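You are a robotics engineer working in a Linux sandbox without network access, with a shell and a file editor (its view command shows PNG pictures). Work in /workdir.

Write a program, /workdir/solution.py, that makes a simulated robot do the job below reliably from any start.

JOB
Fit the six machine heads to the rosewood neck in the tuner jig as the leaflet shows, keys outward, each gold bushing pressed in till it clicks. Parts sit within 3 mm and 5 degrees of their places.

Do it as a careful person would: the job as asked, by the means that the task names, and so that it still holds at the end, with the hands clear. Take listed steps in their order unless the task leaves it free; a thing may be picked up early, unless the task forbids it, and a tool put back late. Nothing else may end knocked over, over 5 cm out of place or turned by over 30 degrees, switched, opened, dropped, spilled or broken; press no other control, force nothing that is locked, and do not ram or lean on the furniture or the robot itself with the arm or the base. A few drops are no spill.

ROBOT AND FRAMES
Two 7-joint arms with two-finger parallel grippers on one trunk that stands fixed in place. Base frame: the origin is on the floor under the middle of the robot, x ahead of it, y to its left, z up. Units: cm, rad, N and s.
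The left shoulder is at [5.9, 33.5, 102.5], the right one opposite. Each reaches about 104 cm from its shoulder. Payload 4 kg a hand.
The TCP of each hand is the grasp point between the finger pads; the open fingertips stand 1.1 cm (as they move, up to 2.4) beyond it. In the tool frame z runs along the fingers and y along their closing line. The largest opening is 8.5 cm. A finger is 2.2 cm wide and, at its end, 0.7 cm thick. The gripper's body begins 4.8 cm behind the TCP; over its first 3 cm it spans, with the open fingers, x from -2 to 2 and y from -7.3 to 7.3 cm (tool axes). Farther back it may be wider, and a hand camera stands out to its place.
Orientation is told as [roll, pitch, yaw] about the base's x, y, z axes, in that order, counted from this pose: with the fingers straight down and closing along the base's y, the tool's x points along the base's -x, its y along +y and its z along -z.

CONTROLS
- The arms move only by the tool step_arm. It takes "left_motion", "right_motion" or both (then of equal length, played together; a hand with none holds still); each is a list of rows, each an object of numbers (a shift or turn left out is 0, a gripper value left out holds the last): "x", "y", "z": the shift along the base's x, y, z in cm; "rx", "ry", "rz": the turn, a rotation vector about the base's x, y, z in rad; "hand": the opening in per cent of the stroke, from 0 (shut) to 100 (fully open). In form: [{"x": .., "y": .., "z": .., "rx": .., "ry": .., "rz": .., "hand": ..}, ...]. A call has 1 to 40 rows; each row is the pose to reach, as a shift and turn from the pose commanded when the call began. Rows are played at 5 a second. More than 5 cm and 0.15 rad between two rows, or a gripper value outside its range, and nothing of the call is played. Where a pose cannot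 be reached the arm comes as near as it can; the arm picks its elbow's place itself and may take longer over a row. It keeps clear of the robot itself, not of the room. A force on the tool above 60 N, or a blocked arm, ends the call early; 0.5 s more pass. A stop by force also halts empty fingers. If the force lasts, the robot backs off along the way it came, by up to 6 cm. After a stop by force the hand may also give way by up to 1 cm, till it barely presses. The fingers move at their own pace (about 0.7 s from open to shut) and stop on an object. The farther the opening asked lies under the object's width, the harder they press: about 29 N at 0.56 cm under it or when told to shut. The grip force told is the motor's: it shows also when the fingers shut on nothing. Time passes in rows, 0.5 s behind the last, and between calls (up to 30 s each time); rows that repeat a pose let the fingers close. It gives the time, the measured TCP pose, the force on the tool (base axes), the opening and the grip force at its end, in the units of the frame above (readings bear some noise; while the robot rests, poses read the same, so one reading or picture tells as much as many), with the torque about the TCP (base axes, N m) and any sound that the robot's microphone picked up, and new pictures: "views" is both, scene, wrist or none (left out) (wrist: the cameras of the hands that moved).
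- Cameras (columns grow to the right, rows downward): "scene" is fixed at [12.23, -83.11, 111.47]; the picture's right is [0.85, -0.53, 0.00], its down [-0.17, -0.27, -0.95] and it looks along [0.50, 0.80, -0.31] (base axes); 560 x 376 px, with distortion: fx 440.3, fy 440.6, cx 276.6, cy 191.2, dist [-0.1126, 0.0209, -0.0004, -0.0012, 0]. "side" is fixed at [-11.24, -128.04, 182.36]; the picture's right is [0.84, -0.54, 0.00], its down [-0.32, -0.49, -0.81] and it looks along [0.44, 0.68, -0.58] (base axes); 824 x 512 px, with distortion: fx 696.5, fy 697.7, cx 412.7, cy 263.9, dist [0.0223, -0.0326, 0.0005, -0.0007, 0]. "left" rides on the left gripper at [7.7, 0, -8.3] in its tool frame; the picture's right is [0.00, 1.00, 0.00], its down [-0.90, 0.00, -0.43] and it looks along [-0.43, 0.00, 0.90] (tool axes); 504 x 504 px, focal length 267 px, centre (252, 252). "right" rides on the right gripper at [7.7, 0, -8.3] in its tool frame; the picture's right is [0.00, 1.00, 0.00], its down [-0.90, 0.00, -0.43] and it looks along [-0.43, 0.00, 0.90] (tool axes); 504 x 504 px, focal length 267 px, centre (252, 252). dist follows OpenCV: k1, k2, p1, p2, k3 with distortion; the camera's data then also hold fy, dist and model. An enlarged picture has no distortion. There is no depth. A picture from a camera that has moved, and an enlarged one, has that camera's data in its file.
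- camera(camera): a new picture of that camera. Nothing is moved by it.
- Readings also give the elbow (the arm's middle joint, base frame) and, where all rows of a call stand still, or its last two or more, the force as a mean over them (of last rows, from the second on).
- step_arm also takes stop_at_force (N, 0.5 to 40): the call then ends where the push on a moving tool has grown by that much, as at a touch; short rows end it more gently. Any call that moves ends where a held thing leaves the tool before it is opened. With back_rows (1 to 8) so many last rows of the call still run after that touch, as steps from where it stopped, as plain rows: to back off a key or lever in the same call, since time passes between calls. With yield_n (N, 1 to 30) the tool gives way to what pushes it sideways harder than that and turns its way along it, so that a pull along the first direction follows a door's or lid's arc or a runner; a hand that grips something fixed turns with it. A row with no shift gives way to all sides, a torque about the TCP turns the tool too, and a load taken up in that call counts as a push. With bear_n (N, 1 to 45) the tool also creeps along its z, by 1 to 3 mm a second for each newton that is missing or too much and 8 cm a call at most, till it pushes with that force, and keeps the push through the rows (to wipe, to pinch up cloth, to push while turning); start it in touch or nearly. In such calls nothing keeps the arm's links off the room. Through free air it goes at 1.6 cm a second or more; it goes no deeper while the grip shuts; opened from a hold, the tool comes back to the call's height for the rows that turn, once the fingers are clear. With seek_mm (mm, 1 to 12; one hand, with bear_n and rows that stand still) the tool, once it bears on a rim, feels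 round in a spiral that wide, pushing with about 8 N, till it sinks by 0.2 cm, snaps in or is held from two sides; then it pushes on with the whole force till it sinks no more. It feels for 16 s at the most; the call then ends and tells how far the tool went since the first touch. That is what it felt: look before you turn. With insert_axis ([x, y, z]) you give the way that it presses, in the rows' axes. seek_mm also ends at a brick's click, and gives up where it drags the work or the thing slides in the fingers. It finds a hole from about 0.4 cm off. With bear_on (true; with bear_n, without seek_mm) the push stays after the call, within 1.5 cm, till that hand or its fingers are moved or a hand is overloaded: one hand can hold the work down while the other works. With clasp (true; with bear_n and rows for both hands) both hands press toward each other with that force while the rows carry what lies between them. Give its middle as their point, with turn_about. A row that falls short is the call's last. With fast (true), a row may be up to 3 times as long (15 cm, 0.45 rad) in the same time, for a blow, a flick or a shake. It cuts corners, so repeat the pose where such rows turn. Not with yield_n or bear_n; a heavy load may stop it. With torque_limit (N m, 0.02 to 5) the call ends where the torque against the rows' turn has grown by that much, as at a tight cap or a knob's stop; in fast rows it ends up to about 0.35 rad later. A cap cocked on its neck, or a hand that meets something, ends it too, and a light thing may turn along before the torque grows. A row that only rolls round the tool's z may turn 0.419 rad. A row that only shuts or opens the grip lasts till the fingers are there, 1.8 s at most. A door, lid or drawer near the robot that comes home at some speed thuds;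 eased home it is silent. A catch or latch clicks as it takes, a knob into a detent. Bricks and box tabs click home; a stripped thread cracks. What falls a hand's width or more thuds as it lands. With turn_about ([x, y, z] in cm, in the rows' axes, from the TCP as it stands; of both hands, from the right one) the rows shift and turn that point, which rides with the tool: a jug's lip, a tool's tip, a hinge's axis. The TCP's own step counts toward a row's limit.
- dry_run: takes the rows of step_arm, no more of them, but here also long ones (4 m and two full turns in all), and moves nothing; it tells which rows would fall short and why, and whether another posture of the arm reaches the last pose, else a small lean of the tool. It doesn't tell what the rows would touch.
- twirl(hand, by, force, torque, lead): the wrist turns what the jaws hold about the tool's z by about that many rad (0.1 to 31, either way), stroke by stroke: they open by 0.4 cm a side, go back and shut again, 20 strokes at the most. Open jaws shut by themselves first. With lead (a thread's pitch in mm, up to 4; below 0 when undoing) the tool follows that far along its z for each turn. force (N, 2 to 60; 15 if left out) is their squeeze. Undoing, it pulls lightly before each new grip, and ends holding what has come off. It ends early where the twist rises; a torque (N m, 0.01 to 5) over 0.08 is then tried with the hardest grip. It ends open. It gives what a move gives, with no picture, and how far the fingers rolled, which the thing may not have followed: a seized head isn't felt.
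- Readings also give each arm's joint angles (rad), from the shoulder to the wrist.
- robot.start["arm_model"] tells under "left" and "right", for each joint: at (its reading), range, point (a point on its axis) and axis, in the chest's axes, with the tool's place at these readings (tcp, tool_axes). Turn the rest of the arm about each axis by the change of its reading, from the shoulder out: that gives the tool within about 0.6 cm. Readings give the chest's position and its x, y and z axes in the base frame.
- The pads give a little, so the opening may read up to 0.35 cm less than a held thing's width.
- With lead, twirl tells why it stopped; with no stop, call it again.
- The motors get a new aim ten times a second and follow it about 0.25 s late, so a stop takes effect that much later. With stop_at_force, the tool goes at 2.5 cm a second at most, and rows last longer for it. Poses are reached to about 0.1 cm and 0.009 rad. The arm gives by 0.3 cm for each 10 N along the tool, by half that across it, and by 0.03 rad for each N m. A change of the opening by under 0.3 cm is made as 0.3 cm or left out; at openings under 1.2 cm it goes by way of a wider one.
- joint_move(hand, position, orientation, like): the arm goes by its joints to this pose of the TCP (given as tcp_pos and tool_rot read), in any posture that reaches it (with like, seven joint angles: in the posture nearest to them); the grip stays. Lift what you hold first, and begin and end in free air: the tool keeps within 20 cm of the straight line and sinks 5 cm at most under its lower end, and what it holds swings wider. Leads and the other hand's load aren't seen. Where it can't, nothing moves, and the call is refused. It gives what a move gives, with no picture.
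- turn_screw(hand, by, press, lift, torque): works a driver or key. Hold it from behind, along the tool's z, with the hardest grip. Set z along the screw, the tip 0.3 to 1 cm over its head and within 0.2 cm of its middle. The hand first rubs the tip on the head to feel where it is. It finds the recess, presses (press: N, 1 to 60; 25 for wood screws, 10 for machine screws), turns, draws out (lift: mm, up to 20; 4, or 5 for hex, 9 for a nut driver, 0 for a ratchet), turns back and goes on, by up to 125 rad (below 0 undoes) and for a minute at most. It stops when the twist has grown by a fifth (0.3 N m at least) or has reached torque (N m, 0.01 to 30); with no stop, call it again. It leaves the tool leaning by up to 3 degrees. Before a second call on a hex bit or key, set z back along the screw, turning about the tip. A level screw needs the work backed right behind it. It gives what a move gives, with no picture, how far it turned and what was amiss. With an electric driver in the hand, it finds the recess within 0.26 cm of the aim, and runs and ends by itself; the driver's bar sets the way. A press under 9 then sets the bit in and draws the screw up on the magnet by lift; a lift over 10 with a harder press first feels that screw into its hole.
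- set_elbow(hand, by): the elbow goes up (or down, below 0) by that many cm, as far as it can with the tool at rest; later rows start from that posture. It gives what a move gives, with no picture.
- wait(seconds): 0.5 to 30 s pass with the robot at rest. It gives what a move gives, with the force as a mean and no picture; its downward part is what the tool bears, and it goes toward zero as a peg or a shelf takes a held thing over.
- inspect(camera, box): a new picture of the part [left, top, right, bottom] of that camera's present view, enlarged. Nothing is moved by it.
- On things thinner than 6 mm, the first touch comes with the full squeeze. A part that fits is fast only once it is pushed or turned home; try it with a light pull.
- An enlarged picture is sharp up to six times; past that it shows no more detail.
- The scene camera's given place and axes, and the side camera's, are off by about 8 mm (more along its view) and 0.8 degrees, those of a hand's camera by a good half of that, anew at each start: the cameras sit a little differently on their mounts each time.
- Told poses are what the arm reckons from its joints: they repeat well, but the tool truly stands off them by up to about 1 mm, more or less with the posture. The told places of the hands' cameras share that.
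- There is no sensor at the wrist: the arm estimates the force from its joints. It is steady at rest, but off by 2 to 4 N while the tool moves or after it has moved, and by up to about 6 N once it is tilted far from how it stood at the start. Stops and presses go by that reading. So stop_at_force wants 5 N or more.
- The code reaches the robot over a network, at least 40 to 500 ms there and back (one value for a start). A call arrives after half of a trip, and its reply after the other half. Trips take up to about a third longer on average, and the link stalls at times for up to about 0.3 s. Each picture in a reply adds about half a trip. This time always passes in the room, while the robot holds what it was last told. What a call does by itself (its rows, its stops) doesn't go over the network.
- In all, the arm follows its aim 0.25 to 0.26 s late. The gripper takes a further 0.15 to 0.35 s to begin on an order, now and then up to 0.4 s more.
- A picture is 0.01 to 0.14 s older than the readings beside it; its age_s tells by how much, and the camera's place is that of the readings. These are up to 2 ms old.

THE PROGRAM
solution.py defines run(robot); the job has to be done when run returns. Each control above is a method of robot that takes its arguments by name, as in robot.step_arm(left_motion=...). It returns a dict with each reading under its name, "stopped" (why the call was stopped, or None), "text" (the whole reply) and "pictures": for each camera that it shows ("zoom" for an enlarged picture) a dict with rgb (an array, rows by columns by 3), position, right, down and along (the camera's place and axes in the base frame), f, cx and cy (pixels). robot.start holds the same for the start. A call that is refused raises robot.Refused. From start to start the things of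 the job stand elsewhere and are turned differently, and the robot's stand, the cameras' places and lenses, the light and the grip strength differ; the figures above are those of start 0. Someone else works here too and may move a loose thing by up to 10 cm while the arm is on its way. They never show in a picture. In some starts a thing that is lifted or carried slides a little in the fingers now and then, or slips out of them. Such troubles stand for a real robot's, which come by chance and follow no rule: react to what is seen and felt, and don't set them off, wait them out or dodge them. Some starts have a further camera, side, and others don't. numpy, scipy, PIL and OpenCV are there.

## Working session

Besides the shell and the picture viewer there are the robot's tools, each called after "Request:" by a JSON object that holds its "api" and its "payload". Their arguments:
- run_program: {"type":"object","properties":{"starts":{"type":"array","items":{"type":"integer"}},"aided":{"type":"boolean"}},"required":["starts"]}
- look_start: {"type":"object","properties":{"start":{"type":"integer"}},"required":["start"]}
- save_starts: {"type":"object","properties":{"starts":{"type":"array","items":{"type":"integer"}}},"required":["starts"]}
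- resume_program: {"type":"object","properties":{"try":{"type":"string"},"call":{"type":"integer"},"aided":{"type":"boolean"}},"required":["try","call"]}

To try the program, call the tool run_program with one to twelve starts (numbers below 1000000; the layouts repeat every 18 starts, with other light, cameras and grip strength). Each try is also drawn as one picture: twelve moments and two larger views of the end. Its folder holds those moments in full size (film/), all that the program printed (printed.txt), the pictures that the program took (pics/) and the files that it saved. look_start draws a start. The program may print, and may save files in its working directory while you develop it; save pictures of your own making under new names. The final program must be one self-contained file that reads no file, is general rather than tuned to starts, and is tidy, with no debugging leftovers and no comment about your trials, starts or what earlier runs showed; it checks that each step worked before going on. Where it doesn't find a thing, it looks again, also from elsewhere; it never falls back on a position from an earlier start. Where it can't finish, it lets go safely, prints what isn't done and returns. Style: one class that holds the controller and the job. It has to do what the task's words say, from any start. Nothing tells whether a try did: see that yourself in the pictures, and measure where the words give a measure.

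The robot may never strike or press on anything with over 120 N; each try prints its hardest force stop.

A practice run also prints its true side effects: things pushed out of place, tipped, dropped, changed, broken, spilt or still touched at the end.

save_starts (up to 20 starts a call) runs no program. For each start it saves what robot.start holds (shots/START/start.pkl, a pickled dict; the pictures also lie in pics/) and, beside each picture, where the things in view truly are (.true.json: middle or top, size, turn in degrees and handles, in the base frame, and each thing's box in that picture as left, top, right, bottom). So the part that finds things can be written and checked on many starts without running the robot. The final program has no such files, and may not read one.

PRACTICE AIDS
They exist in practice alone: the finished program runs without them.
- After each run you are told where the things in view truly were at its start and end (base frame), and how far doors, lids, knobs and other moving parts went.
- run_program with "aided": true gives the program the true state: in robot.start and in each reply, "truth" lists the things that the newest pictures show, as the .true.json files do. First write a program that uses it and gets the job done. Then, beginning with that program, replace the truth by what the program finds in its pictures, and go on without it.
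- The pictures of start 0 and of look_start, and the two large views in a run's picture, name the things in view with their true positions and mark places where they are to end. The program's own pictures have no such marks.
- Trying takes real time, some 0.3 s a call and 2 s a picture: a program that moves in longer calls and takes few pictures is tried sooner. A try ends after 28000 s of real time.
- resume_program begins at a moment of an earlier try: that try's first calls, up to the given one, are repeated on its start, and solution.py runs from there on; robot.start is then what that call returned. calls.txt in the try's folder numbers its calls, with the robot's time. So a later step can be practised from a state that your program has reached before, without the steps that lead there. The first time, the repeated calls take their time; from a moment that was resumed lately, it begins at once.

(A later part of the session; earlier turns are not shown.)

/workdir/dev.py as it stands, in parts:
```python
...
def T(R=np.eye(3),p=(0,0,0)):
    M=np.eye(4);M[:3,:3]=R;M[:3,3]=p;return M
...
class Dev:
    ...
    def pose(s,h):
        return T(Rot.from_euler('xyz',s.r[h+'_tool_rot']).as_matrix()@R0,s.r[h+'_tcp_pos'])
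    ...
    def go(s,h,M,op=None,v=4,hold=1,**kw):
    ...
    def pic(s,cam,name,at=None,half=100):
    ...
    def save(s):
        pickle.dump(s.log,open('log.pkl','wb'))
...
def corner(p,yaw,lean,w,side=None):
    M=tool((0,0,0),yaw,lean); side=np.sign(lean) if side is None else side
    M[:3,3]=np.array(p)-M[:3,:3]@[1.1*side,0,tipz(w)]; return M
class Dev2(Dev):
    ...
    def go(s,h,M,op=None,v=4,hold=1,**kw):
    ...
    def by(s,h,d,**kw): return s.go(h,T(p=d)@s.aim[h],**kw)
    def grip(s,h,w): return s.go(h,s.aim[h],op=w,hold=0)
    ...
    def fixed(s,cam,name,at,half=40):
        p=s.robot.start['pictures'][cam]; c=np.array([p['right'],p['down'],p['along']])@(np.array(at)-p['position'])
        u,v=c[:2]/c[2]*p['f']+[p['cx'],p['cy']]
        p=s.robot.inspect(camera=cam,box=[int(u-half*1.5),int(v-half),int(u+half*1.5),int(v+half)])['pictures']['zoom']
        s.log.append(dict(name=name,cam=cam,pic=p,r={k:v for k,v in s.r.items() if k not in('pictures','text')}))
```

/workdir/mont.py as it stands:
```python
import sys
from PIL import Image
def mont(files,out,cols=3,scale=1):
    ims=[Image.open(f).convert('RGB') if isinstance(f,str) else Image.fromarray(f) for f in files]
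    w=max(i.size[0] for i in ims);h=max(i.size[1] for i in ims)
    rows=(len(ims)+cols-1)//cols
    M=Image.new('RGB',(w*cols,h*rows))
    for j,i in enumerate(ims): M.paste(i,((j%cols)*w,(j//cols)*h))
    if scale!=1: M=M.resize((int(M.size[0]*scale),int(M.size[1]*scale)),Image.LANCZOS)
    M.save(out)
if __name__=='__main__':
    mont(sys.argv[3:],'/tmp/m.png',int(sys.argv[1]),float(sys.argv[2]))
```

```bash
cd /workdir/runs/007_start4; grep -E -B1 '^z|^\[' printed.txt | grep -v '^--' | cut -c1-330 | sed "s/machin/m/g"| tail -n +9 | head -60
```

```text
l t 104.4 [70.03, 0.77, 78.96] e [-0.09 -0.08 -0.45] [-0.008  0.005  0.012] F [-0.5, 2.1, 8.8] [-0.19, 0.06, -0.03] op 2.0 35.9  the left tool went since the first touch: [-0.1, -0.08, -0.43]
z 0.13356562768255742
l t 128.0 [69.89, -3.21, 78.53] e [-0.25 -0.06  0.1 ] [ 0.009 -0.012 -0.014] F [-1.6, 1.0, 2.7] [-0.23, 0.04, 0.16] op 2.0 36.0 STOP
z -0.2964343723174352
l t 150.0 [70.12, -7.18, 79.11] e [-0.02 -0.03  0.68] [ 0.     0.002 -0.002] F [-0.7, 0.8, 3.4] [-0.26, 0.31, 0.22] op 2.0 35.8 STOP
z 0.2835656276825631
l t 167.4 [70.0, -7.26, 78.76] e [-0.12 -0.08 -0.35] [ 0.003 -0.006  0.018] F [0.4, 6.4, 8.6] [-0.11, -0.18, 0.15] op 2.0 35.7  the left tool went since the first touch: [-0.12, -0.06, -0.34]
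z -0.06643437231743121
l t 173.6 [69.0, -0.58, 87.39] e [-0.6  -0.58 -0.61] [-0.005  0.002 -0.016] F [0.7, -0.4, 1.6] [-0.07, 0.26, 0.19] op 8.51 0.1 
[('tuner ', [73.2, -21.3, 76.0], -90.0, 0), ('rosewo', [56.2, -25.3, 75.3], -94.0, 0), ('m', [77.0, -7.0, 77.4], -90.0, 0), ('m', [77.0, -3.0, 77.4], -90.0, 0), ('m', [77.0, 1.0, 77.4], -90.0, 0), ('m', [69.1, -7.2, 77.4], 91.0, 0), ('m', [69.2, -3.1, 77.4], 90.0, 0), ('m', [69.1, 0.8, 77.4], 91.0, 
r t 189.7 [73.02, -23.41, 83.77] e [-0.03  0.05  0.04] [ 0.002 -0.002 -0.001] F [1.4, -1.9, -4.9] [0.26, 0.13, -0.07] op 4.66 35.4 
[('tuner ', [73.2, -21.3, 76.0], -90.0, 0), ('rosewo', [73.0, -21.8, 82.3], -90.0, 0), ('m', [77.0, -7.0, 77.4], -90.0, 0), ('m', [77.0, -3.0, 77.4], -90.0, 0), ('m', [77.0, 1.0, 77.4], -90.0, 0), ('m', [69.1, -7.2, 77.4], 91.0, 0), ('m', [69.2, -3.1, 77.4], 90.0, 0), ('m', [69.1, 0.8, 77.4], 91.0, 
r t 194.5 [73.11, -23.64, 79.6] e [ 0.06 -0.18  0.67] [ 0.003 -0.002 -0.001] F [0.7, -2.9, -2.9] [0.33, 0.06, 0.14] op 4.66 35.6 STOP
[('tuner ', [73.2, -21.3, 76.0], -90.0, 0), ('rosewo', [73.1, -22.0, 78.1], -90.0, 0), ('m', [77.0, -7.0, 77.4], -90.0, 0), ('m', [77.0, -3.0, 77.4], -90.0, 0), ('m', [77.0, 1.0, 77.4], -90.0, 0), ('m', [69.1, -7.0, 77.5], 90.0, 1), ('m', [69.2, -3.0, 77.5], 90.0, 0), ('m', [69.1, 1.0, 77.4], 90.0, 
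r t 201.6 [44.98, -44.98, 100.06] e [-0.02  0.02  0.06] [0.    0.002 0.   ] F [1.6, -1.7, -1.0] [0.38, 0.37, 0.02] op 6.99 0.1 
[('tuner ', [73.2, -21.3, 76.0], -90.0, 0), ('rosewo', [73.1, -22.1, 78.0], -90.0, 0), ('m', [77.0, -7.0, 77.4], -90.0, 0), ('m', [77.0, -3.0, 77.4], -90.0, 0), ('m', [77.0, 1.0, 77.4], -90.0, 0), ('m', [69.1, -7.0, 77.4], 90.0, 0), ('m', [69.1, -3.0, 77.4], 90.0, 0), ('m', [69.1, 1.0, 77.4], 90.0, 
l t 222.1 [74.7, 0.23, 81.83] e [-0.58 -0.62  1.09] [-0.004  0.001 -0.017] F [0.2, -0.5, 3.8] [-0.15, 0.34, 0.25] op 1.59 36.2 STOP
z -1.2097742287967606
[('tuner ', [73.2, -21.3, 76.0], -90.0, 0), ('rosewo', [73.1, -22.1, 78.0], -90.0, 0), ('m', [77.0, -7.0, 77.4], -90.0, 0), ('m', [77.0, -3.0, 77.4], -90.0, 0), ('m', [77.0, 1.0, 77.4], -90.0, 0), ('m', [69.1, -7.0, 77.4], 90.0, 0), ('m', [69.1, -3.0, 77.4], 90.0, 0), ('m', [69.1, 1.0, 77.4], 90.0, 
l t 224.3 [74.68, 0.24, 81.82] e [-0.02  0.01  0.19] [-0.001 -0.003 -0.   ] F [0.7, -0.8, 5.4] [-0.2, 0.35, 0.21] op 1.59 35.9 
z -1.2197742287967657
l t 225.9 [74.69, 0.24, 81.8] e [-0.01  0.01  0.37] [-0.001 -0.005 -0.   ] F [-0.2, 0.1, 7.4] [-0.23, 0.33, 0.17] op 1.59 35.8 
z -1.2397742287967617
l t 227.6 [74.71, 0.24, 81.79] e [0.01 0.01 0.56] [-0.001 -0.006  0.001] F [-0.9, 0.6, 9.6] [-0.22, 0.32, 0.18] op 1.59 36.2 
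z -1.2497742287967526
l t 229.2 [74.75, 0.23, 81.78] e [0.05 0.   0.75] [-0.001 -0.008  0.001] F [-1.8, 1.0, 11.8] [-0.19, 0.33, 0.19] op 1.59 35.5 
z -1.2597742287967577
l t 230.9 [74.76, 0.21, 81.79] e [ 0.06 -0.02  0.96] [-0.001 -0.01   0.002] F [-3.2, 1.6, 14.2] [-0.16, 0.35, 0.2] op 1.59 35.1 
z -1.2497742287967526
l t 234.8 [74.73, 0.25, 84.83] e [0.03 0.02 0.  ] [-0.001  0.002  0.002] F [-0.9, -0.9, -1.1] [0.02, 0.01, 0.1] op 2.41 0.1 
[('tuner ', [73.2, -21.3, 76.0], -90.0, 0), ('rosewo', [73.2, -22.1, 78.0], -90.0, 0), ('m', [77.0, -7.0, 77.4], -90.0, 0), ('m', [77.0, -3.0, 77.4], -90.0, 0), ('m', [77.1, 1.0, 77.4], -90.0, 0), ('m', [69.1, -7.0, 77.4], 90.0, 0), ('m', [69.1, -3.0, 77.4], 90.0, 0), ('m', [69.1, 1.0, 77.4], 90.0, 
l t 257.0 [70.34, -7.08, 81.14] e [0.06 0.07 0.4 ] [ 0.    -0.     0.002] F [-0.2, 0.3, 3.2] [-0.09, 0.21, 0.31] op 1.48 35.6 STOP
z -1.8997742287967583
[('tuner ', [73.2, -21.3, 76.0], -90.0, 0), ('rosewo', [73.1, -22.1, 78.0], -90.0, 0), ('m', [77.0, -7.0, 77.4], -90.0, 0), ('m', [77.0, -3.0, 77.4], -90.0, 0), ('m', [77.0, 1.0, 77.4], -90.0, 0), ('m', [69.1, -7.0, 77.4], 90.0, 0), ('m', [69.1, -3.0, 77.4], 90.0, 0), ('m', [69.1, 1.0, 77.4], 90.0, 
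l t 259.2 [70.37, -7.09, 81.13] e [ 0.03 -0.01  0.19] [-0.002 -0.002 -0.001] F [-0.7, 0.9, 5.2] [-0.1, 0.23, 0.31] op 1.48 35.8 
z -1.9097742287967634
l t 260.8 [70.38, -7.09, 81.13] e [ 0.04 -0.01  0.39] [-0.002 -0.002 -0.001] F [-1.9, 1.5, 7.4] [-0.08, 0.24, 0.31] op 1.48 36.4 
z -1.9097742287967634
l t 262.4 [70.41, -7.13, 81.12] e [ 0.07 -0.05  0.58] [-0.002 -0.003 -0.001] F [-3.1, 2.2, 9.6] [-0.07, 0.25, 0.32] op 1.48 35.5 
z -1.9197742287967543
l t 264.1 [70.42, -7.13, 81.12] e [ 0.08 -0.05  0.78] [-0.002 -0.003 -0.001] F [-4.1, 2.9, 12.0] [-0.05, 0.29, 0.32] op 1.48 35.9 
z -1.9197742287967543
l t 265.7 [70.43, -7.14, 81.12] e [ 0.09 -0.06  0.98] [-0.005 -0.005  0.   ] F [-3.5, 2.0, 13.2] [-0.02, 0.29, 0.32] op 1.48 36.2 
z -1.9197742287967543
l t 269.0 [70.35, -7.09, 84.07] e [ 0.01 -0.01 -0.07] [-0.004 -0.005  0.   ] F [0.7, 0.7, 2.0] [-0.17, 0.29, 0.25] op 2.41 0.2 
[('tuner ', [73.2, -21.3, 76.0], -90.0, 0), ('rosewo', [73.2, -22.2, 78.0], -90.0, 0), ('m', [77.1, -7.0, 77.4], -90.0, 0), ('m', [77.1, -3.0, 77.4], -90.0, 0), ('m', [77.1, 1.0, 77.4], -90.0, 0), ('m', [69.1, -7.1, 77.4], 90.0, 0), ('m', [69.2, -3.1, 77.4], 90.0, 0), ('m', [69.1, 0.9, 77.4], 90.0, 
l t 287.8 [75.33, -3.18, 83.1] e [ 0.05 -0.03  2.36] [-0.006 -0.    -0.001] F [-1.9, -1.0, 0.6] [0.13, -0.18, 0.29] op 1.48 35.6 STOP
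z 0.06022577120323547
[('tuner ', [73.2, -21.3, 76.0], -90.0, 0), ('rosewo', [73.2, -22.2, 78.0], -90.0, 0), ('m', [77.1, -7.0, 77.4], -90.0, 0), ('m', [77.1, -3.0, 77.4], -90.0, 0), ('m', [77.1, 1.0, 77.4], -90.0, 0), ('m', [69.1, -7.1, 77.4], 90.0, 0), ('m', [69.2, -3.1, 77.4], 90.0, 0), ('m', [69.1, 0.9, 77.4], 90.0, 
l t 289.9 [75.35, -3.2, 83.1] e [ 0.02 -0.02  0.2 ] [ 0.001 -0.002  0.   ] F [-2.3, -0.7, 2.8] [0.14, -0.18, 0.29] op 1.48 35.8 
z 0.06022577120323547
l t 291.6 [75.37, -3.21, 83.09] e [ 0.04 -0.03  0.39] [ 0.001 -0.004  0.   ] F [-2.6, -1.0, 5.0] [0.21, -0.13, 0.31] op 1.48 35.8 
z 0.05022577120324456
l t 293.2 [75.38, -3.2, 83.09] e [ 0.05 -0.02  0.59] [-0.001 -0.005 -0.   ] F [-2.3, -1.4, 6.6] [0.18, -0.15, 0.31] op 1.48 35.7 
z 0.05022577120324456
l t 294.9 [75.39, -3.22, 83.09] e [ 0.06 -0.04  0.79] [-0.001 -0.007 -0.   ] F [-3.3, -0.8, 8.8] [0.22, -0.12, 0.31] op 1.48 35.9 
z 0.05022577120324456
l t 296.5 [75.41, -3.26, 83.08] e [ 0.08 -0.08  0.98] [-0.001 -0.008 -0.   ] F [-3.0, -0.4, 10.1] [0.22, -0.17, 0.31] op 1.48 35.8 
z 0.04022577120323945
l t 300.0 [75.23, -3.19, 86.06] e [-0.1  -0.01 -0.04] [ 0.007 -0.002  0.001] F [-0.6, 0.8, -0.2] [-0.21, -0.1, 0.17] op 2.41 0.0 
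```

```bash
cd /workdir; grep -E " (257.0|265.7|269.0) s" runs/007_start4/calls.txt; cat > solution.py <<'E'
import sys; sys.path.insert(0,'/workdir')
from dev import *
def run(robot):
    d=Dev2(robot); L='left'
    def show(cam='scene'):
        t=robot.camera(camera=cam)['truth']
        t=t if isinstance(t,list) else t['things']
        print([(a['name'][:3],a['centre'],a.get('tilt')) for a in t if a['name'] in('rosewood neck',) or (a['centre'][1]<-6 and a['name'] in('gold bushing',))])
    Q=[70.6,-7.1,79]
    d.fixed('scene','hside',Q,31)
    for k in range(7):
        d.by(L,(0,0,-.4),v=.15)
        if 'click' in d.r['text'] or d.r['left_contact_force'][2]>38: break
    show(); d.fixed('scene','hside',Q,31)
    d.by(L,(0,0,.9+.4*(k+1)),v=.5); d.grip(L,2.4); d.by(L,(0,0,3)); show(); d.fixed('scene','hside',Q,31); d.pic(L,'placed',Q,70)
    d.save()
E
```

```text
101 257.0 s step_arm
107 265.7 s step_arm
109 269.0 s step_arm
```

Request:
{"api": "resume_program", "payload": {"try": "007_start4", "call": 107, "aided": true}}

```text
start 4: the program crashed; ended at 266 s after 0 calls; force stops 0; side effects: tn bush0 is still touched; picture: runs/008_start4/film.png
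truly, at the start (base frame, cm): tuner jig middle [73.0, -21.5, 76.0], turned -90.0 degrees; rosewood neck middle [56.2, -25.3, 75.3], turned -94.0 degrees; machine head middle [57.5, 26.6, 76.9], turned -86.0 degrees; machine head middle [57.5, 20.6, 76.9], turned -86.0 degrees; machine head middle [57.5, 14.5, 76.9], turned -90.0 degrees; machine head middle [65.5, 12.0, 76.9], turned -11.0 degrees; machine head middle [66.6, 19.0, 76.9], turned 113.0 degrees; machine head middle [58.3, 9.5, 76.0], turned -99.0 degrees; gold bushing middle [71.8, 17.6, 75.6], turned 69.0 degrees; gold bushing middle [78.8, 11.2, 75.6], turned 3.0 degrees; gold bushing middle [72.4, 10.2, 74.7], turned 159.0 degrees; gold bushing middle [82.5, 29.3, 75.6], turned 49.0 degrees; gold bushing middle [72.1, 28.9, 75.6], turned -2.0 degrees; gold bushing middle [81.0, 14.5, 75.6], turned -180.0 degrees; grey t-shirt middle [66.5, 45.6, 78.1], its own corners (two of the hem, then the upper outer ends) [[52.9, 50.0, 74.2], [66.5, 47.4, 74.1], [57.9, 37.9, 74.3], [59.5, 53.5, 74.1]], the middle of its top edge [80.4, 44.7, 74.9], 13% lying open; tuner board middle [68.5, 20.5, 74.9], turned -90.0 degrees
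truly, at the end (base frame, cm): tuner jig middle [73.2, -21.3, 76.0], turned -90.0 degrees; rosewood neck middle [73.2, -22.2, 78.0], turned -90.0 degrees; machine head middle [77.1, -7.0, 77.4], turned -90.0 degrees; machine head middle [77.1, -3.0, 77.4], turned -90.0 degrees; machine head middle [77.1, 1.0, 77.4], turned -90.0 degrees; machine head middle [69.1, -7.1, 77.4], turned 90.0 degrees; machine head middle [69.2, -3.1, 77.4], turned 90.0 degrees; machine head middle [69.1, 0.9, 77.4], turned 90.0 degrees; gold bushing middle [70.7, -7.1, 78.3], turned 68.0 degrees; gold bushing middle [78.8, 11.2, 75.6], turned 3.0 degrees; gold bushing middle [72.4, 10.2, 74.7], turned 159.0 degrees; gold bushing middle [82.5, 29.3, 75.6], turned 49.0 degrees; gold bushing middle [75.1, -0.8, 78.8], turned -13.0 degrees; gold bushing middle [81.0, 14.5, 75.6], turned -180.0 degrees; tuner board middle [68.5, 20.5, 74.9], turned -90.0 degrees; machine head leaflet middle [101.7, -13.7, 87.3], turned -93.0 degrees
Traceback (most recent call last):
  File "solution.py", line 10, in run
    d.fixed('scene','hside',Q,31)
    ~~~~~~~^^^^^^^^^^^^^^^^^^^^^^
  File "/workdir/dev.py", line 77, in fixed
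    p=s.robot.start['pictures'][cam]; c=np.array([p['right'],p['down'],p['along']])@(np.array(at)-p['position'])
      ~~~~~~~~~~~~~~~~~~~~~~~~~^^^^^
KeyError: 'scene'
```

```bash
cd /workdir/runs/008_start4; python3 - <<'E'
import pickle,sys,cv2
sys.path.insert(0,'/workdir')
from vis import *
L=pickle.load(open('log.pkl','rb'));K=pickle.load(open('../007_start4/log.pkl','rb'))
mont([l['pic']['rgb'] for l in L]+[K[0]['pic']['rgb'],K[4]['pic']['rgb']],'/tmp/m.png',3,.75)
E
```

```text
Traceback (most recent call last):
  File "<stdin>", line 4, in <module>
FileNotFoundError: [Errno 2] No such file or directory: 'log.pkl'
```

View /tmp/m.png

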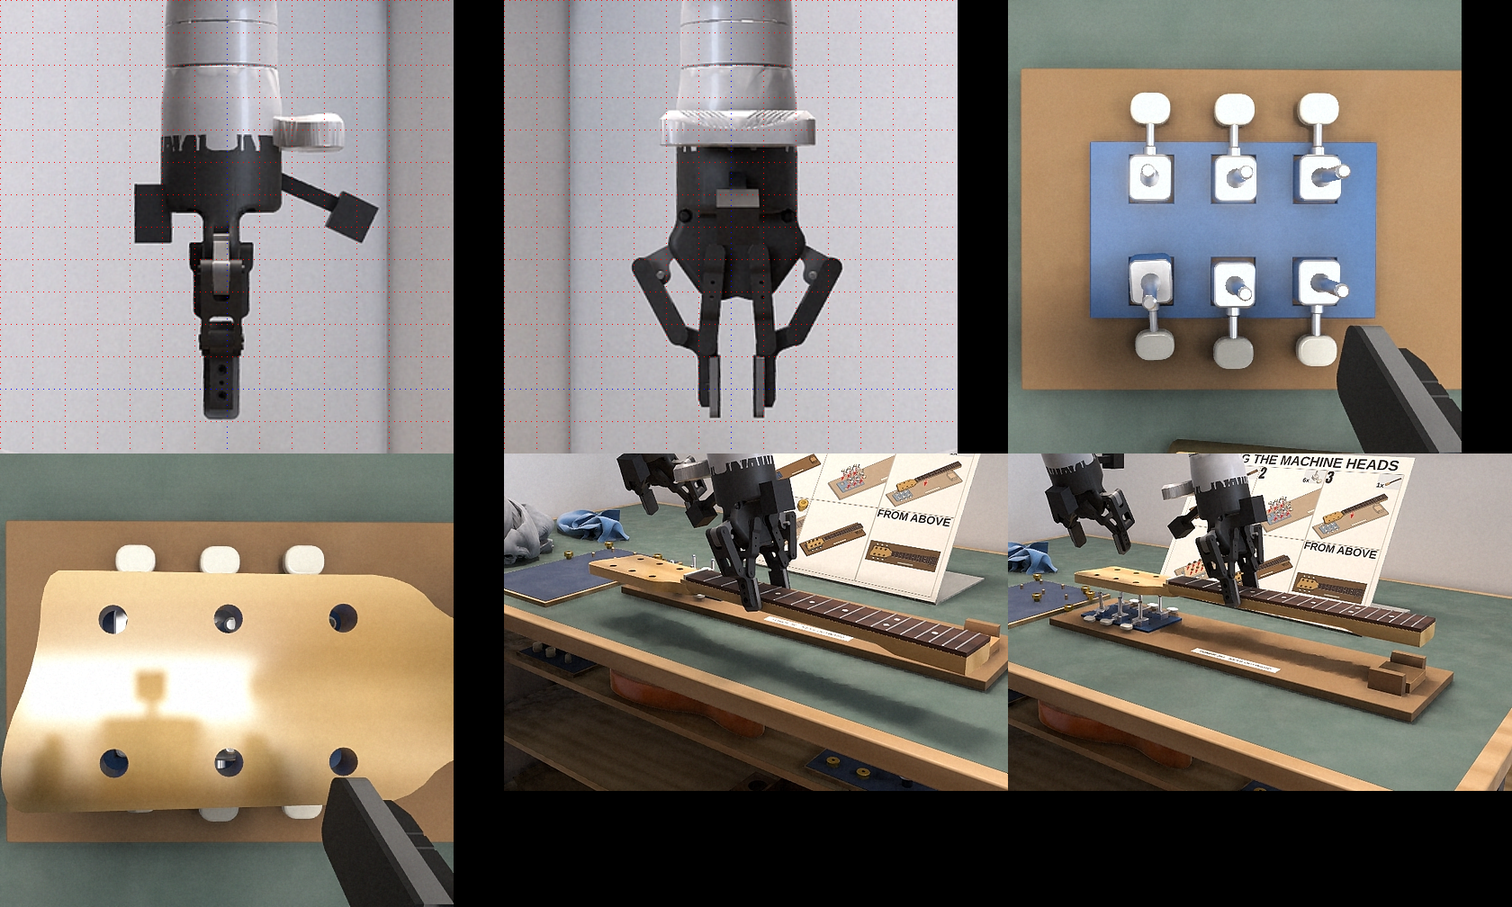

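```bash
cd /workdir; sed -i "s/    d=Dev2(robot); L='left'/    robot.start['pictures']=robot.camera(camera='scene')['pictures']; d=Dev2(robot); L='left'/" solution.py
```

```text
(no output)
```

Request:
{"api": "resume_program", "payload": {"try": "007_start4", "call": 107, "aided": true}}

```text
start 4: the program ran to its end; ended at 287 s after 17 calls; force stops 0; side effects: none; picture: runs/009_start4/film.png
truly, at the start (base frame, cm): tuner jig middle [73.0, -21.5, 76.0], turned -90.0 degrees; rosewood neck middle [56.2, -25.3, 75.3], turned -94.0 degrees; machine head middle [57.5, 26.6, 76.9], turned -86.0 degrees; machine head middle [57.5, 20.6, 76.9], turned -86.0 degrees; machine head middle [57.5, 14.5, 76.9], turned -90.0 degrees; machine head middle [65.5, 12.0, 76.9], turned -11.0 degrees; machine head middle [66.6, 19.0, 76.9], turned 113.0 degrees; machine head middle [58.3, 9.5, 76.0], turned -99.0 degrees; gold bushing middle [71.8, 17.6, 75.6], turned 69.0 degrees; gold bushing middle [78.8, 11.2, 75.6], turned 3.0 degrees; gold bushing middle [72.4, 10.2, 74.7], turned 159.0 degrees; gold bushing middle [82.5, 29.3, 75.6], turned 49.0 degrees; gold bushing middle [72.1, 28.9, 75.6], turned -2.0 degrees; gold bushing middle [81.0, 14.5, 75.6], turned -180.0 degrees; grey t-shirt middle [66.5, 45.6, 78.1], its own corners (two of the hem, then the upper outer ends) [[52.9, 50.0, 74.2], [66.5, 47.4, 74.1], [57.9, 37.9, 74.3], [59.5, 53.5, 74.1]], the middle of its top edge [80.4, 44.7, 74.9], 13% lying open; tuner board middle [68.5, 20.5, 74.9], turned -90.0 degrees
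truly, at the end (base frame, cm): tuner jig middle [73.2, -21.3, 76.0], turned -90.0 degrees; rosewood neck middle [73.1, -22.2, 78.0], turned -90.0 degrees; machine head middle [77.1, -7.1, 77.4], turned -89.0 degrees; machine head middle [77.0, -3.1, 77.4], turned -90.0 degrees; machine head middle [77.0, 0.9, 77.4], turned -90.0 degrees; machine head middle [69.1, -7.1, 77.4], turned 90.0 degrees; machine head middle [69.1, -3.1, 77.4], turned 90.0 degrees; machine head middle [69.1, 0.9, 77.4], turned 90.0 degrees; gold bushing middle [70.5, -7.1, 78.3], turned 67.0 degrees; gold bushing middle [72.4, 10.2, 74.7], turned 159.0 degrees; gold bushing middle [82.5, 29.3, 75.6], turned 49.0 degrees; gold bushing middle [75.0, -0.8, 78.8], turned -13.0 degrees; gold bushing middle [81.0, 14.5, 75.6], turned -180.0 degrees; tuner board middle [68.5, 20.5, 74.9], turned -90.0 degrees; machine head leaflet middle [101.7, -13.7, 87.3], turned -93.0 degrees; gold thumbwheel middle [76.2, -26.0, 51.3], turned -180.0 degrees
l t 268.4 [70.44, -7.15, 81.12] e [ 0.03 -0.01  0.39] [ 0.    -0.002  0.   ] F [-5.6, 3.3, 17.7] [0.01, 0.34, 0.33] op 1.48 36.1 
l t 270.1 [70.45, -7.16, 81.1] e [ 0.04 -0.02  0.77] [ 0.001 -0.006  0.   ] F [-6.6, 5.0, 22.0] [0.05, 0.34, 0.33] op 1.48 35.9 
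l t 271.7 [70.53, -7.19, 80.81] e [ 0.12 -0.05  0.88] [ 0.001 -0.007  0.   ] F [-7.2, 5.1, 24.2] [0.1, 0.31, 0.28] op 1.48 35.2 
l t 273.4 [70.54, -7.19, 80.8] e [ 0.13 -0.05  1.27] [ 0.    -0.009  0.   ] F [-9.1, 5.6, 28.6] [0.15, 0.36, 0.3] op 1.48 36.0 
l t 275.0 [70.55, -7.21, 80.79] e [ 0.14 -0.07  1.66] [ 0.001 -0.011  0.002] F [-11.2, 6.9, 33.3] [0.23, 0.42, 0.32] op 1.48 36.1 
l t 276.6 [70.56, -7.23, 80.79] e [ 0.15 -0.09  2.06] [ 0.001 -0.011  0.002] F [-13.6, 8.5, 38.0] [0.27, 0.49, 0.31] op 1.48 36.0 
l t 278.3 [70.56, -7.24, 80.79] e [ 0.15 -0.1   2.46] [ 0.001 -0.012  0.002] F [-15.9, 9.9, 42.7] [0.34, 0.55, 0.33] op 1.48 35.9 
[('ros', [73.2, -22.3, 78.0], 0), ('gol', [70.7, -7.2, 78.3], 1)]
l t 282.1 [70.39, -7.15, 80.98] e [-0.02 -0.01 -1.05] [ 0.005  0.005 -0.   ] F [0.7, -0.3, 1.3] [-0.11, 0.19, 0.24] op 1.48 35.2 
l t 283.6 [70.4, -7.15, 81.03] e [-0.01 -0.01 -1.  ] [ 0.005  0.005 -0.   ] F [-0.4, 0.3, 1.9] [-0.1, 0.21, 0.24] op 2.41 0.0 
l t 284.8 [70.41, -7.12, 84.12] e [ 0.    0.02 -0.91] [ 0.003  0.003 -0.001] F [-0.6, -0.2, -0.1] [-0.1, -0.1, 0.14] op 2.41 0.0 
[('ros', [73.1, -22.2, 78.0], 0), ('gol', [70.5, -7.1, 78.3], 0)]
```

View /tmp/m.png

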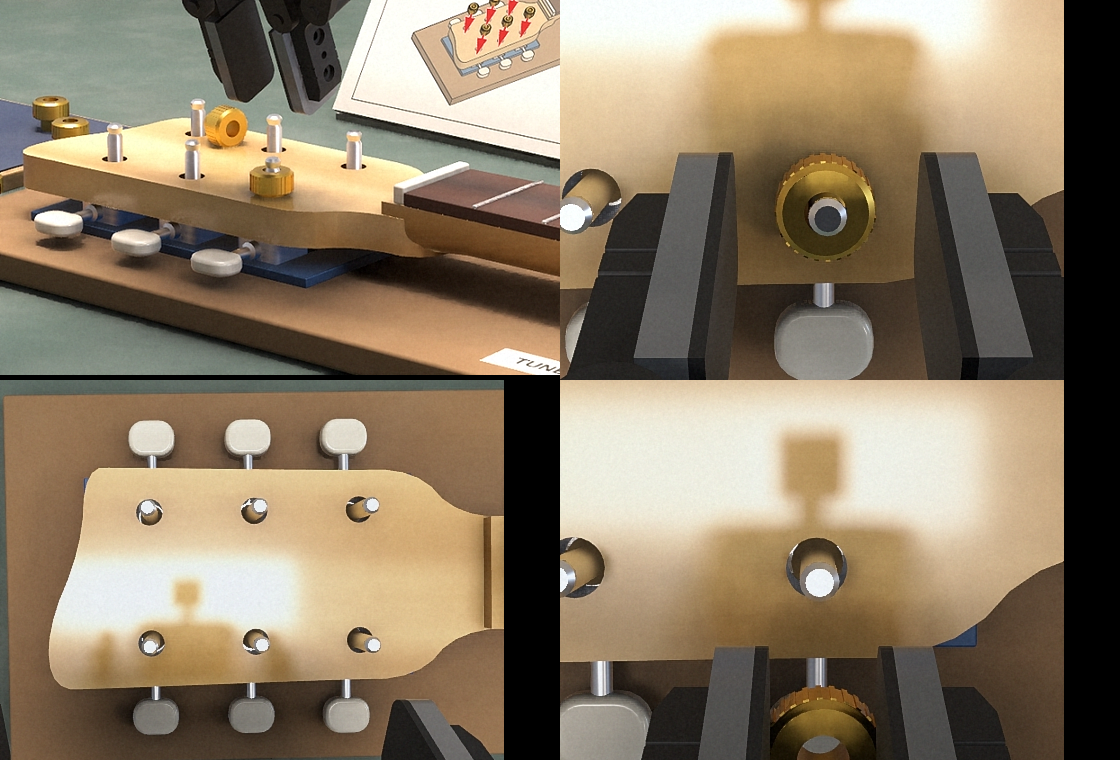

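```bash
cd /workdir; cat > solution.py <<'E'
import sys; sys.path.insert(0,'/workdir')
from dev import *
def run(robot):
    robot.start['pictures']=robot.camera(camera='scene')['pictures']; d=Dev2(robot); L='left'
    def show(cam='scene'):
        t=robot.camera(camera=cam)['truth']
        t=t if isinstance(t,list) else t['things']
        print([(a['name'][:3],a['centre'],a.get('tilt'),a['foot_top_z']) for a in t if a['name'] in('rosewood neck',) or (a['centre'][1]<-6 and a['name'] in('gold bushing',))])
    Q=np.array([70.62,-7.14,79.1])
    d.by(L,(0,0,1.1),v=.5); d.grip(L,2.4); d.by(L,(0,0,3)); d.aim[L]=d.pose(L); show()
    G=corner(Q,180,-22,.8)
    d.go(L,T(p=(0,0,1))@G,op=.85);d.pic(L,'placed',Q,70)
    d.by(L,(0,0,-1.5),v=.15,stop_at_force=6); d.fixed('scene','hside',Q,31)
    for k in range(9):
        d.by(L,(0.1,-.06,-.4),v=.15)
        if 'click' in d.r['text'] or d.r['left_contact_force'][2]>42: break
    print(d.r['text'][:900])
    show(); d.fixed('scene','hside',Q,31)
    d.by(L,(-.1*(k+1),.06*(k+1),.9+.4*(k+1)),v=.5); d.by(L,(0,0,3)); show(); d.fixed('scene','hside',Q,31); d.pic(L,'placed',Q,70)
    d.save()
E
```

```text
(no output)
```

Request:
{"api": "resume_program", "payload": {"try": "007_start4", "call": 107, "aided": true}}

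```text
start 4: the program ran to its end; ended at 301 s after 25 calls; force stops 0; side effects: none; picture: runs/010_start4/film.png
truly, at the start (base frame, cm): tuner jig middle [73.0, -21.5, 76.0], turned -90.0 degrees; rosewood neck middle [56.2, -25.3, 75.3], turned -94.0 degrees; machine head middle [57.5, 26.6, 76.9], turned -86.0 degrees; machine head middle [57.5, 20.6, 76.9], turned -86.0 degrees; machine head middle [57.5, 14.5, 76.9], turned -90.0 degrees; machine head middle [65.5, 12.0, 76.9], turned -11.0 degrees; machine head middle [66.6, 19.0, 76.9], turned 113.0 degrees; machine head middle [58.3, 9.5, 76.0], turned -99.0 degrees; gold bushing middle [71.8, 17.6, 75.6], turned 69.0 degrees; gold bushing middle [78.8, 11.2, 75.6], turned 3.0 degrees; gold bushing middle [72.4, 10.2, 74.7], turned 159.0 degrees; gold bushing middle [82.5, 29.3, 75.6], turned 49.0 degrees; gold bushing middle [72.1, 28.9, 75.6], turned -2.0 degrees; gold bushing middle [81.0, 14.5, 75.6], turned -180.0 degrees; grey t-shirt middle [66.5, 45.6, 78.1], its own corners (two of the hem, then the upper outer ends) [[52.9, 50.0, 74.2], [66.5, 47.4, 74.1], [57.9, 37.9, 74.3], [59.5, 53.5, 74.1]], the middle of its top edge [80.4, 44.7, 74.9], 13% lying open; tuner board middle [68.5, 20.5, 74.9], turned -90.0 degrees
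truly, at the end (base frame, cm): tuner jig middle [73.2, -21.3, 76.0], turned -90.0 degrees; rosewood neck middle [73.1, -22.3, 78.0], turned -90.0 degrees; machine head middle [77.0, -7.1, 77.4], turned -89.0 degrees; machine head middle [77.0, -3.1, 77.4], turned -90.0 degrees; machine head middle [77.0, 0.9, 77.4], turned -90.0 degrees; machine head middle [69.1, -7.2, 77.4], turned 90.0 degrees; machine head middle [69.0, -3.2, 77.4], turned 91.0 degrees; machine head middle [69.0, 0.8, 77.4], turned 90.0 degrees; gold bushing middle [70.5, -7.2, 78.2], turned 55.0 degrees; gold bushing middle [72.4, 10.2, 74.7], turned 159.0 degrees; gold bushing middle [82.5, 29.3, 75.6], turned 49.0 degrees; gold bushing middle [74.9, -0.9, 78.8], turned -13.0 degrees; gold bushing middle [81.0, 14.5, 75.6], turned -180.0 degrees; tuner board middle [68.5, 20.5, 74.9], turned -90.0 degrees; machine head leaflet middle [101.7, -13.7, 87.3], turned -93.0 degrees; gold thumbwheel middle [76.2, -26.0, 51.3], turned -180.0 degrees
.03 -0.02  0.43] [-0.002 -0.004  0.001] F [-0.7, -2.1, 5.9] [0.17, 0.11, 0.4] op 0.81 0.0 
l t 279.7 [70.78, -7.23, 81.73] e [-0.04 -0.03  0.83] [-0.002 -0.004  0.001] F [-4.0, 0.7, 10.5] [0.15, 0.16, 0.35] op 0.81 0.0 
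l t 281.4 [70.86, -7.27, 81.7] e [-0.06 -0.01  1.2 ] [-0.002 -0.004  0.001] F [-6.7, 2.6, 15.7] [0.13, 0.18, 0.33] op 0.85 1.1 
l t 283.0 [70.94, -7.32, 81.67] e [-0.08 -0.    1.57] [-0.002 -0.002  0.001] F [-10.4, 4.2, 19.8] [0.17, 0.24, 0.33] op 0.85 2.3 
l t 284.7 [71.01, -7.34, 81.57] e [-0.11  0.04  1.87] [ 0.001 -0.004  0.002] F [-11.5, 6.9, 23.7] [0.2, 0.39, 0.31] op 0.89 2.9  heard: snap
l t 286.3 [71.22, -7.43, 81.56] e [0.   0.01 2.26] [ 0.002 -0.005  0.004] F [-10.9, 5.7, 25.9] [0.33, 0.4, 0.32] op 0.89 3.5 
l t 288.0 [71.38, -7.55, 81.51] e [ 0.06 -0.05  2.61] [-0.002 -0.012  0.003] F [-11.9, 5.6, 30.6] [0.3, 0.31, 0.28] op 0.89 2.4 
l t 289.7 [71.42, -7.6, 81.5] e [ 0.   -0.04  3.  ] [ 0.002 -0.01   0.004] F [-16.0, 8.1, 35.7] [0.41, 0.42, 0.31] op 0.93 4.3 
l t 291.3 [71.47, -7.65, 81.54] e [-0.05 -0.03  3.44] [ 0.002 -0.01   0.004] F [-18.3, 9.6, 40.3] [0.45, 0.51, 0.32] op 0.93 4.9 
l t 292.9 [71.53, -7.71, 81.52] e [-0.09 -0.03  3.82] [ 0.002 -0.01   0.004] F [-21.4, 10.8, 44.9] [0.51, 0.58, 0.34] op 0.96 5.5 
time_s: 292.9
left_tcp_pos: [71.53, -7.71, 81.52]
left_tool_rot: [-0.002, 0.394, -3.138]
left_contact_force: [-21.4, 10.8, 44.9]
left_ft_torque: [0.51, 0.58, 0.34]
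left_opening: 0.96
left_finger_force: 5.5
left_joint angles: [0.654, 1.124, 0.019, 0.792, 0.276, 0.927, -0.785]
left_elbow: [36.4, 10.29, 120.68]
right_tcp_pos: [44.89, -44.93, 100.13]
right_tool_rot: [0.0, -0.002, 0.0]
right_contact_force: [-0.3, -1.9, 1.5]
right_ft_torque: [0.42, -0.18, -0.07]
right_opening: 6.99
right_finger_force: 0.1
right_joint angles: [-1.038, 0.503, -1.114, 1.653, 0.468, 1.283, 2.978]
right_elbow: [15.3, -50.5, 139.59]
left joints allow a turn about the tool's z of: [4.189, -2.618]
chest position: [-0.13, 0.02, 102.47]
chest axes: [[1.0, 0.0, 0.0014], [0.0, 1.0, -0.0004], [-0.0014, 0.0004, 1.0]]
[('ros', [73.3, -22.3, 78.0], 0, [76.7, 79.3]), ('gol', [70.8, -7.2, 78.2], 2, [77.5, 79.0])]
l t 297.1 [70.72, -7.15, 82.33] e [ 0.   -0.01  0.13] [ 0.    -0.     0.002] F [-0.9, -0.6, 1.3] [-0.01, 0.07, 0.17] op 0.81 0.0 
l t 299.1 [70.64, -7.08, 85.3] e [-0.08  0.06  0.1 ] [ 0.    -0.     0.002] F [-0.7, -0.8, 1.7] [0.0, 0.11, 0.23] op 0.81 0.0 
[('ros', [73.1, -22.3, 78.0], 0, [76.7, 79.3]), ('gol', [70.5, -7.2, 78.2], 0, [77.5, 78.9])]
```

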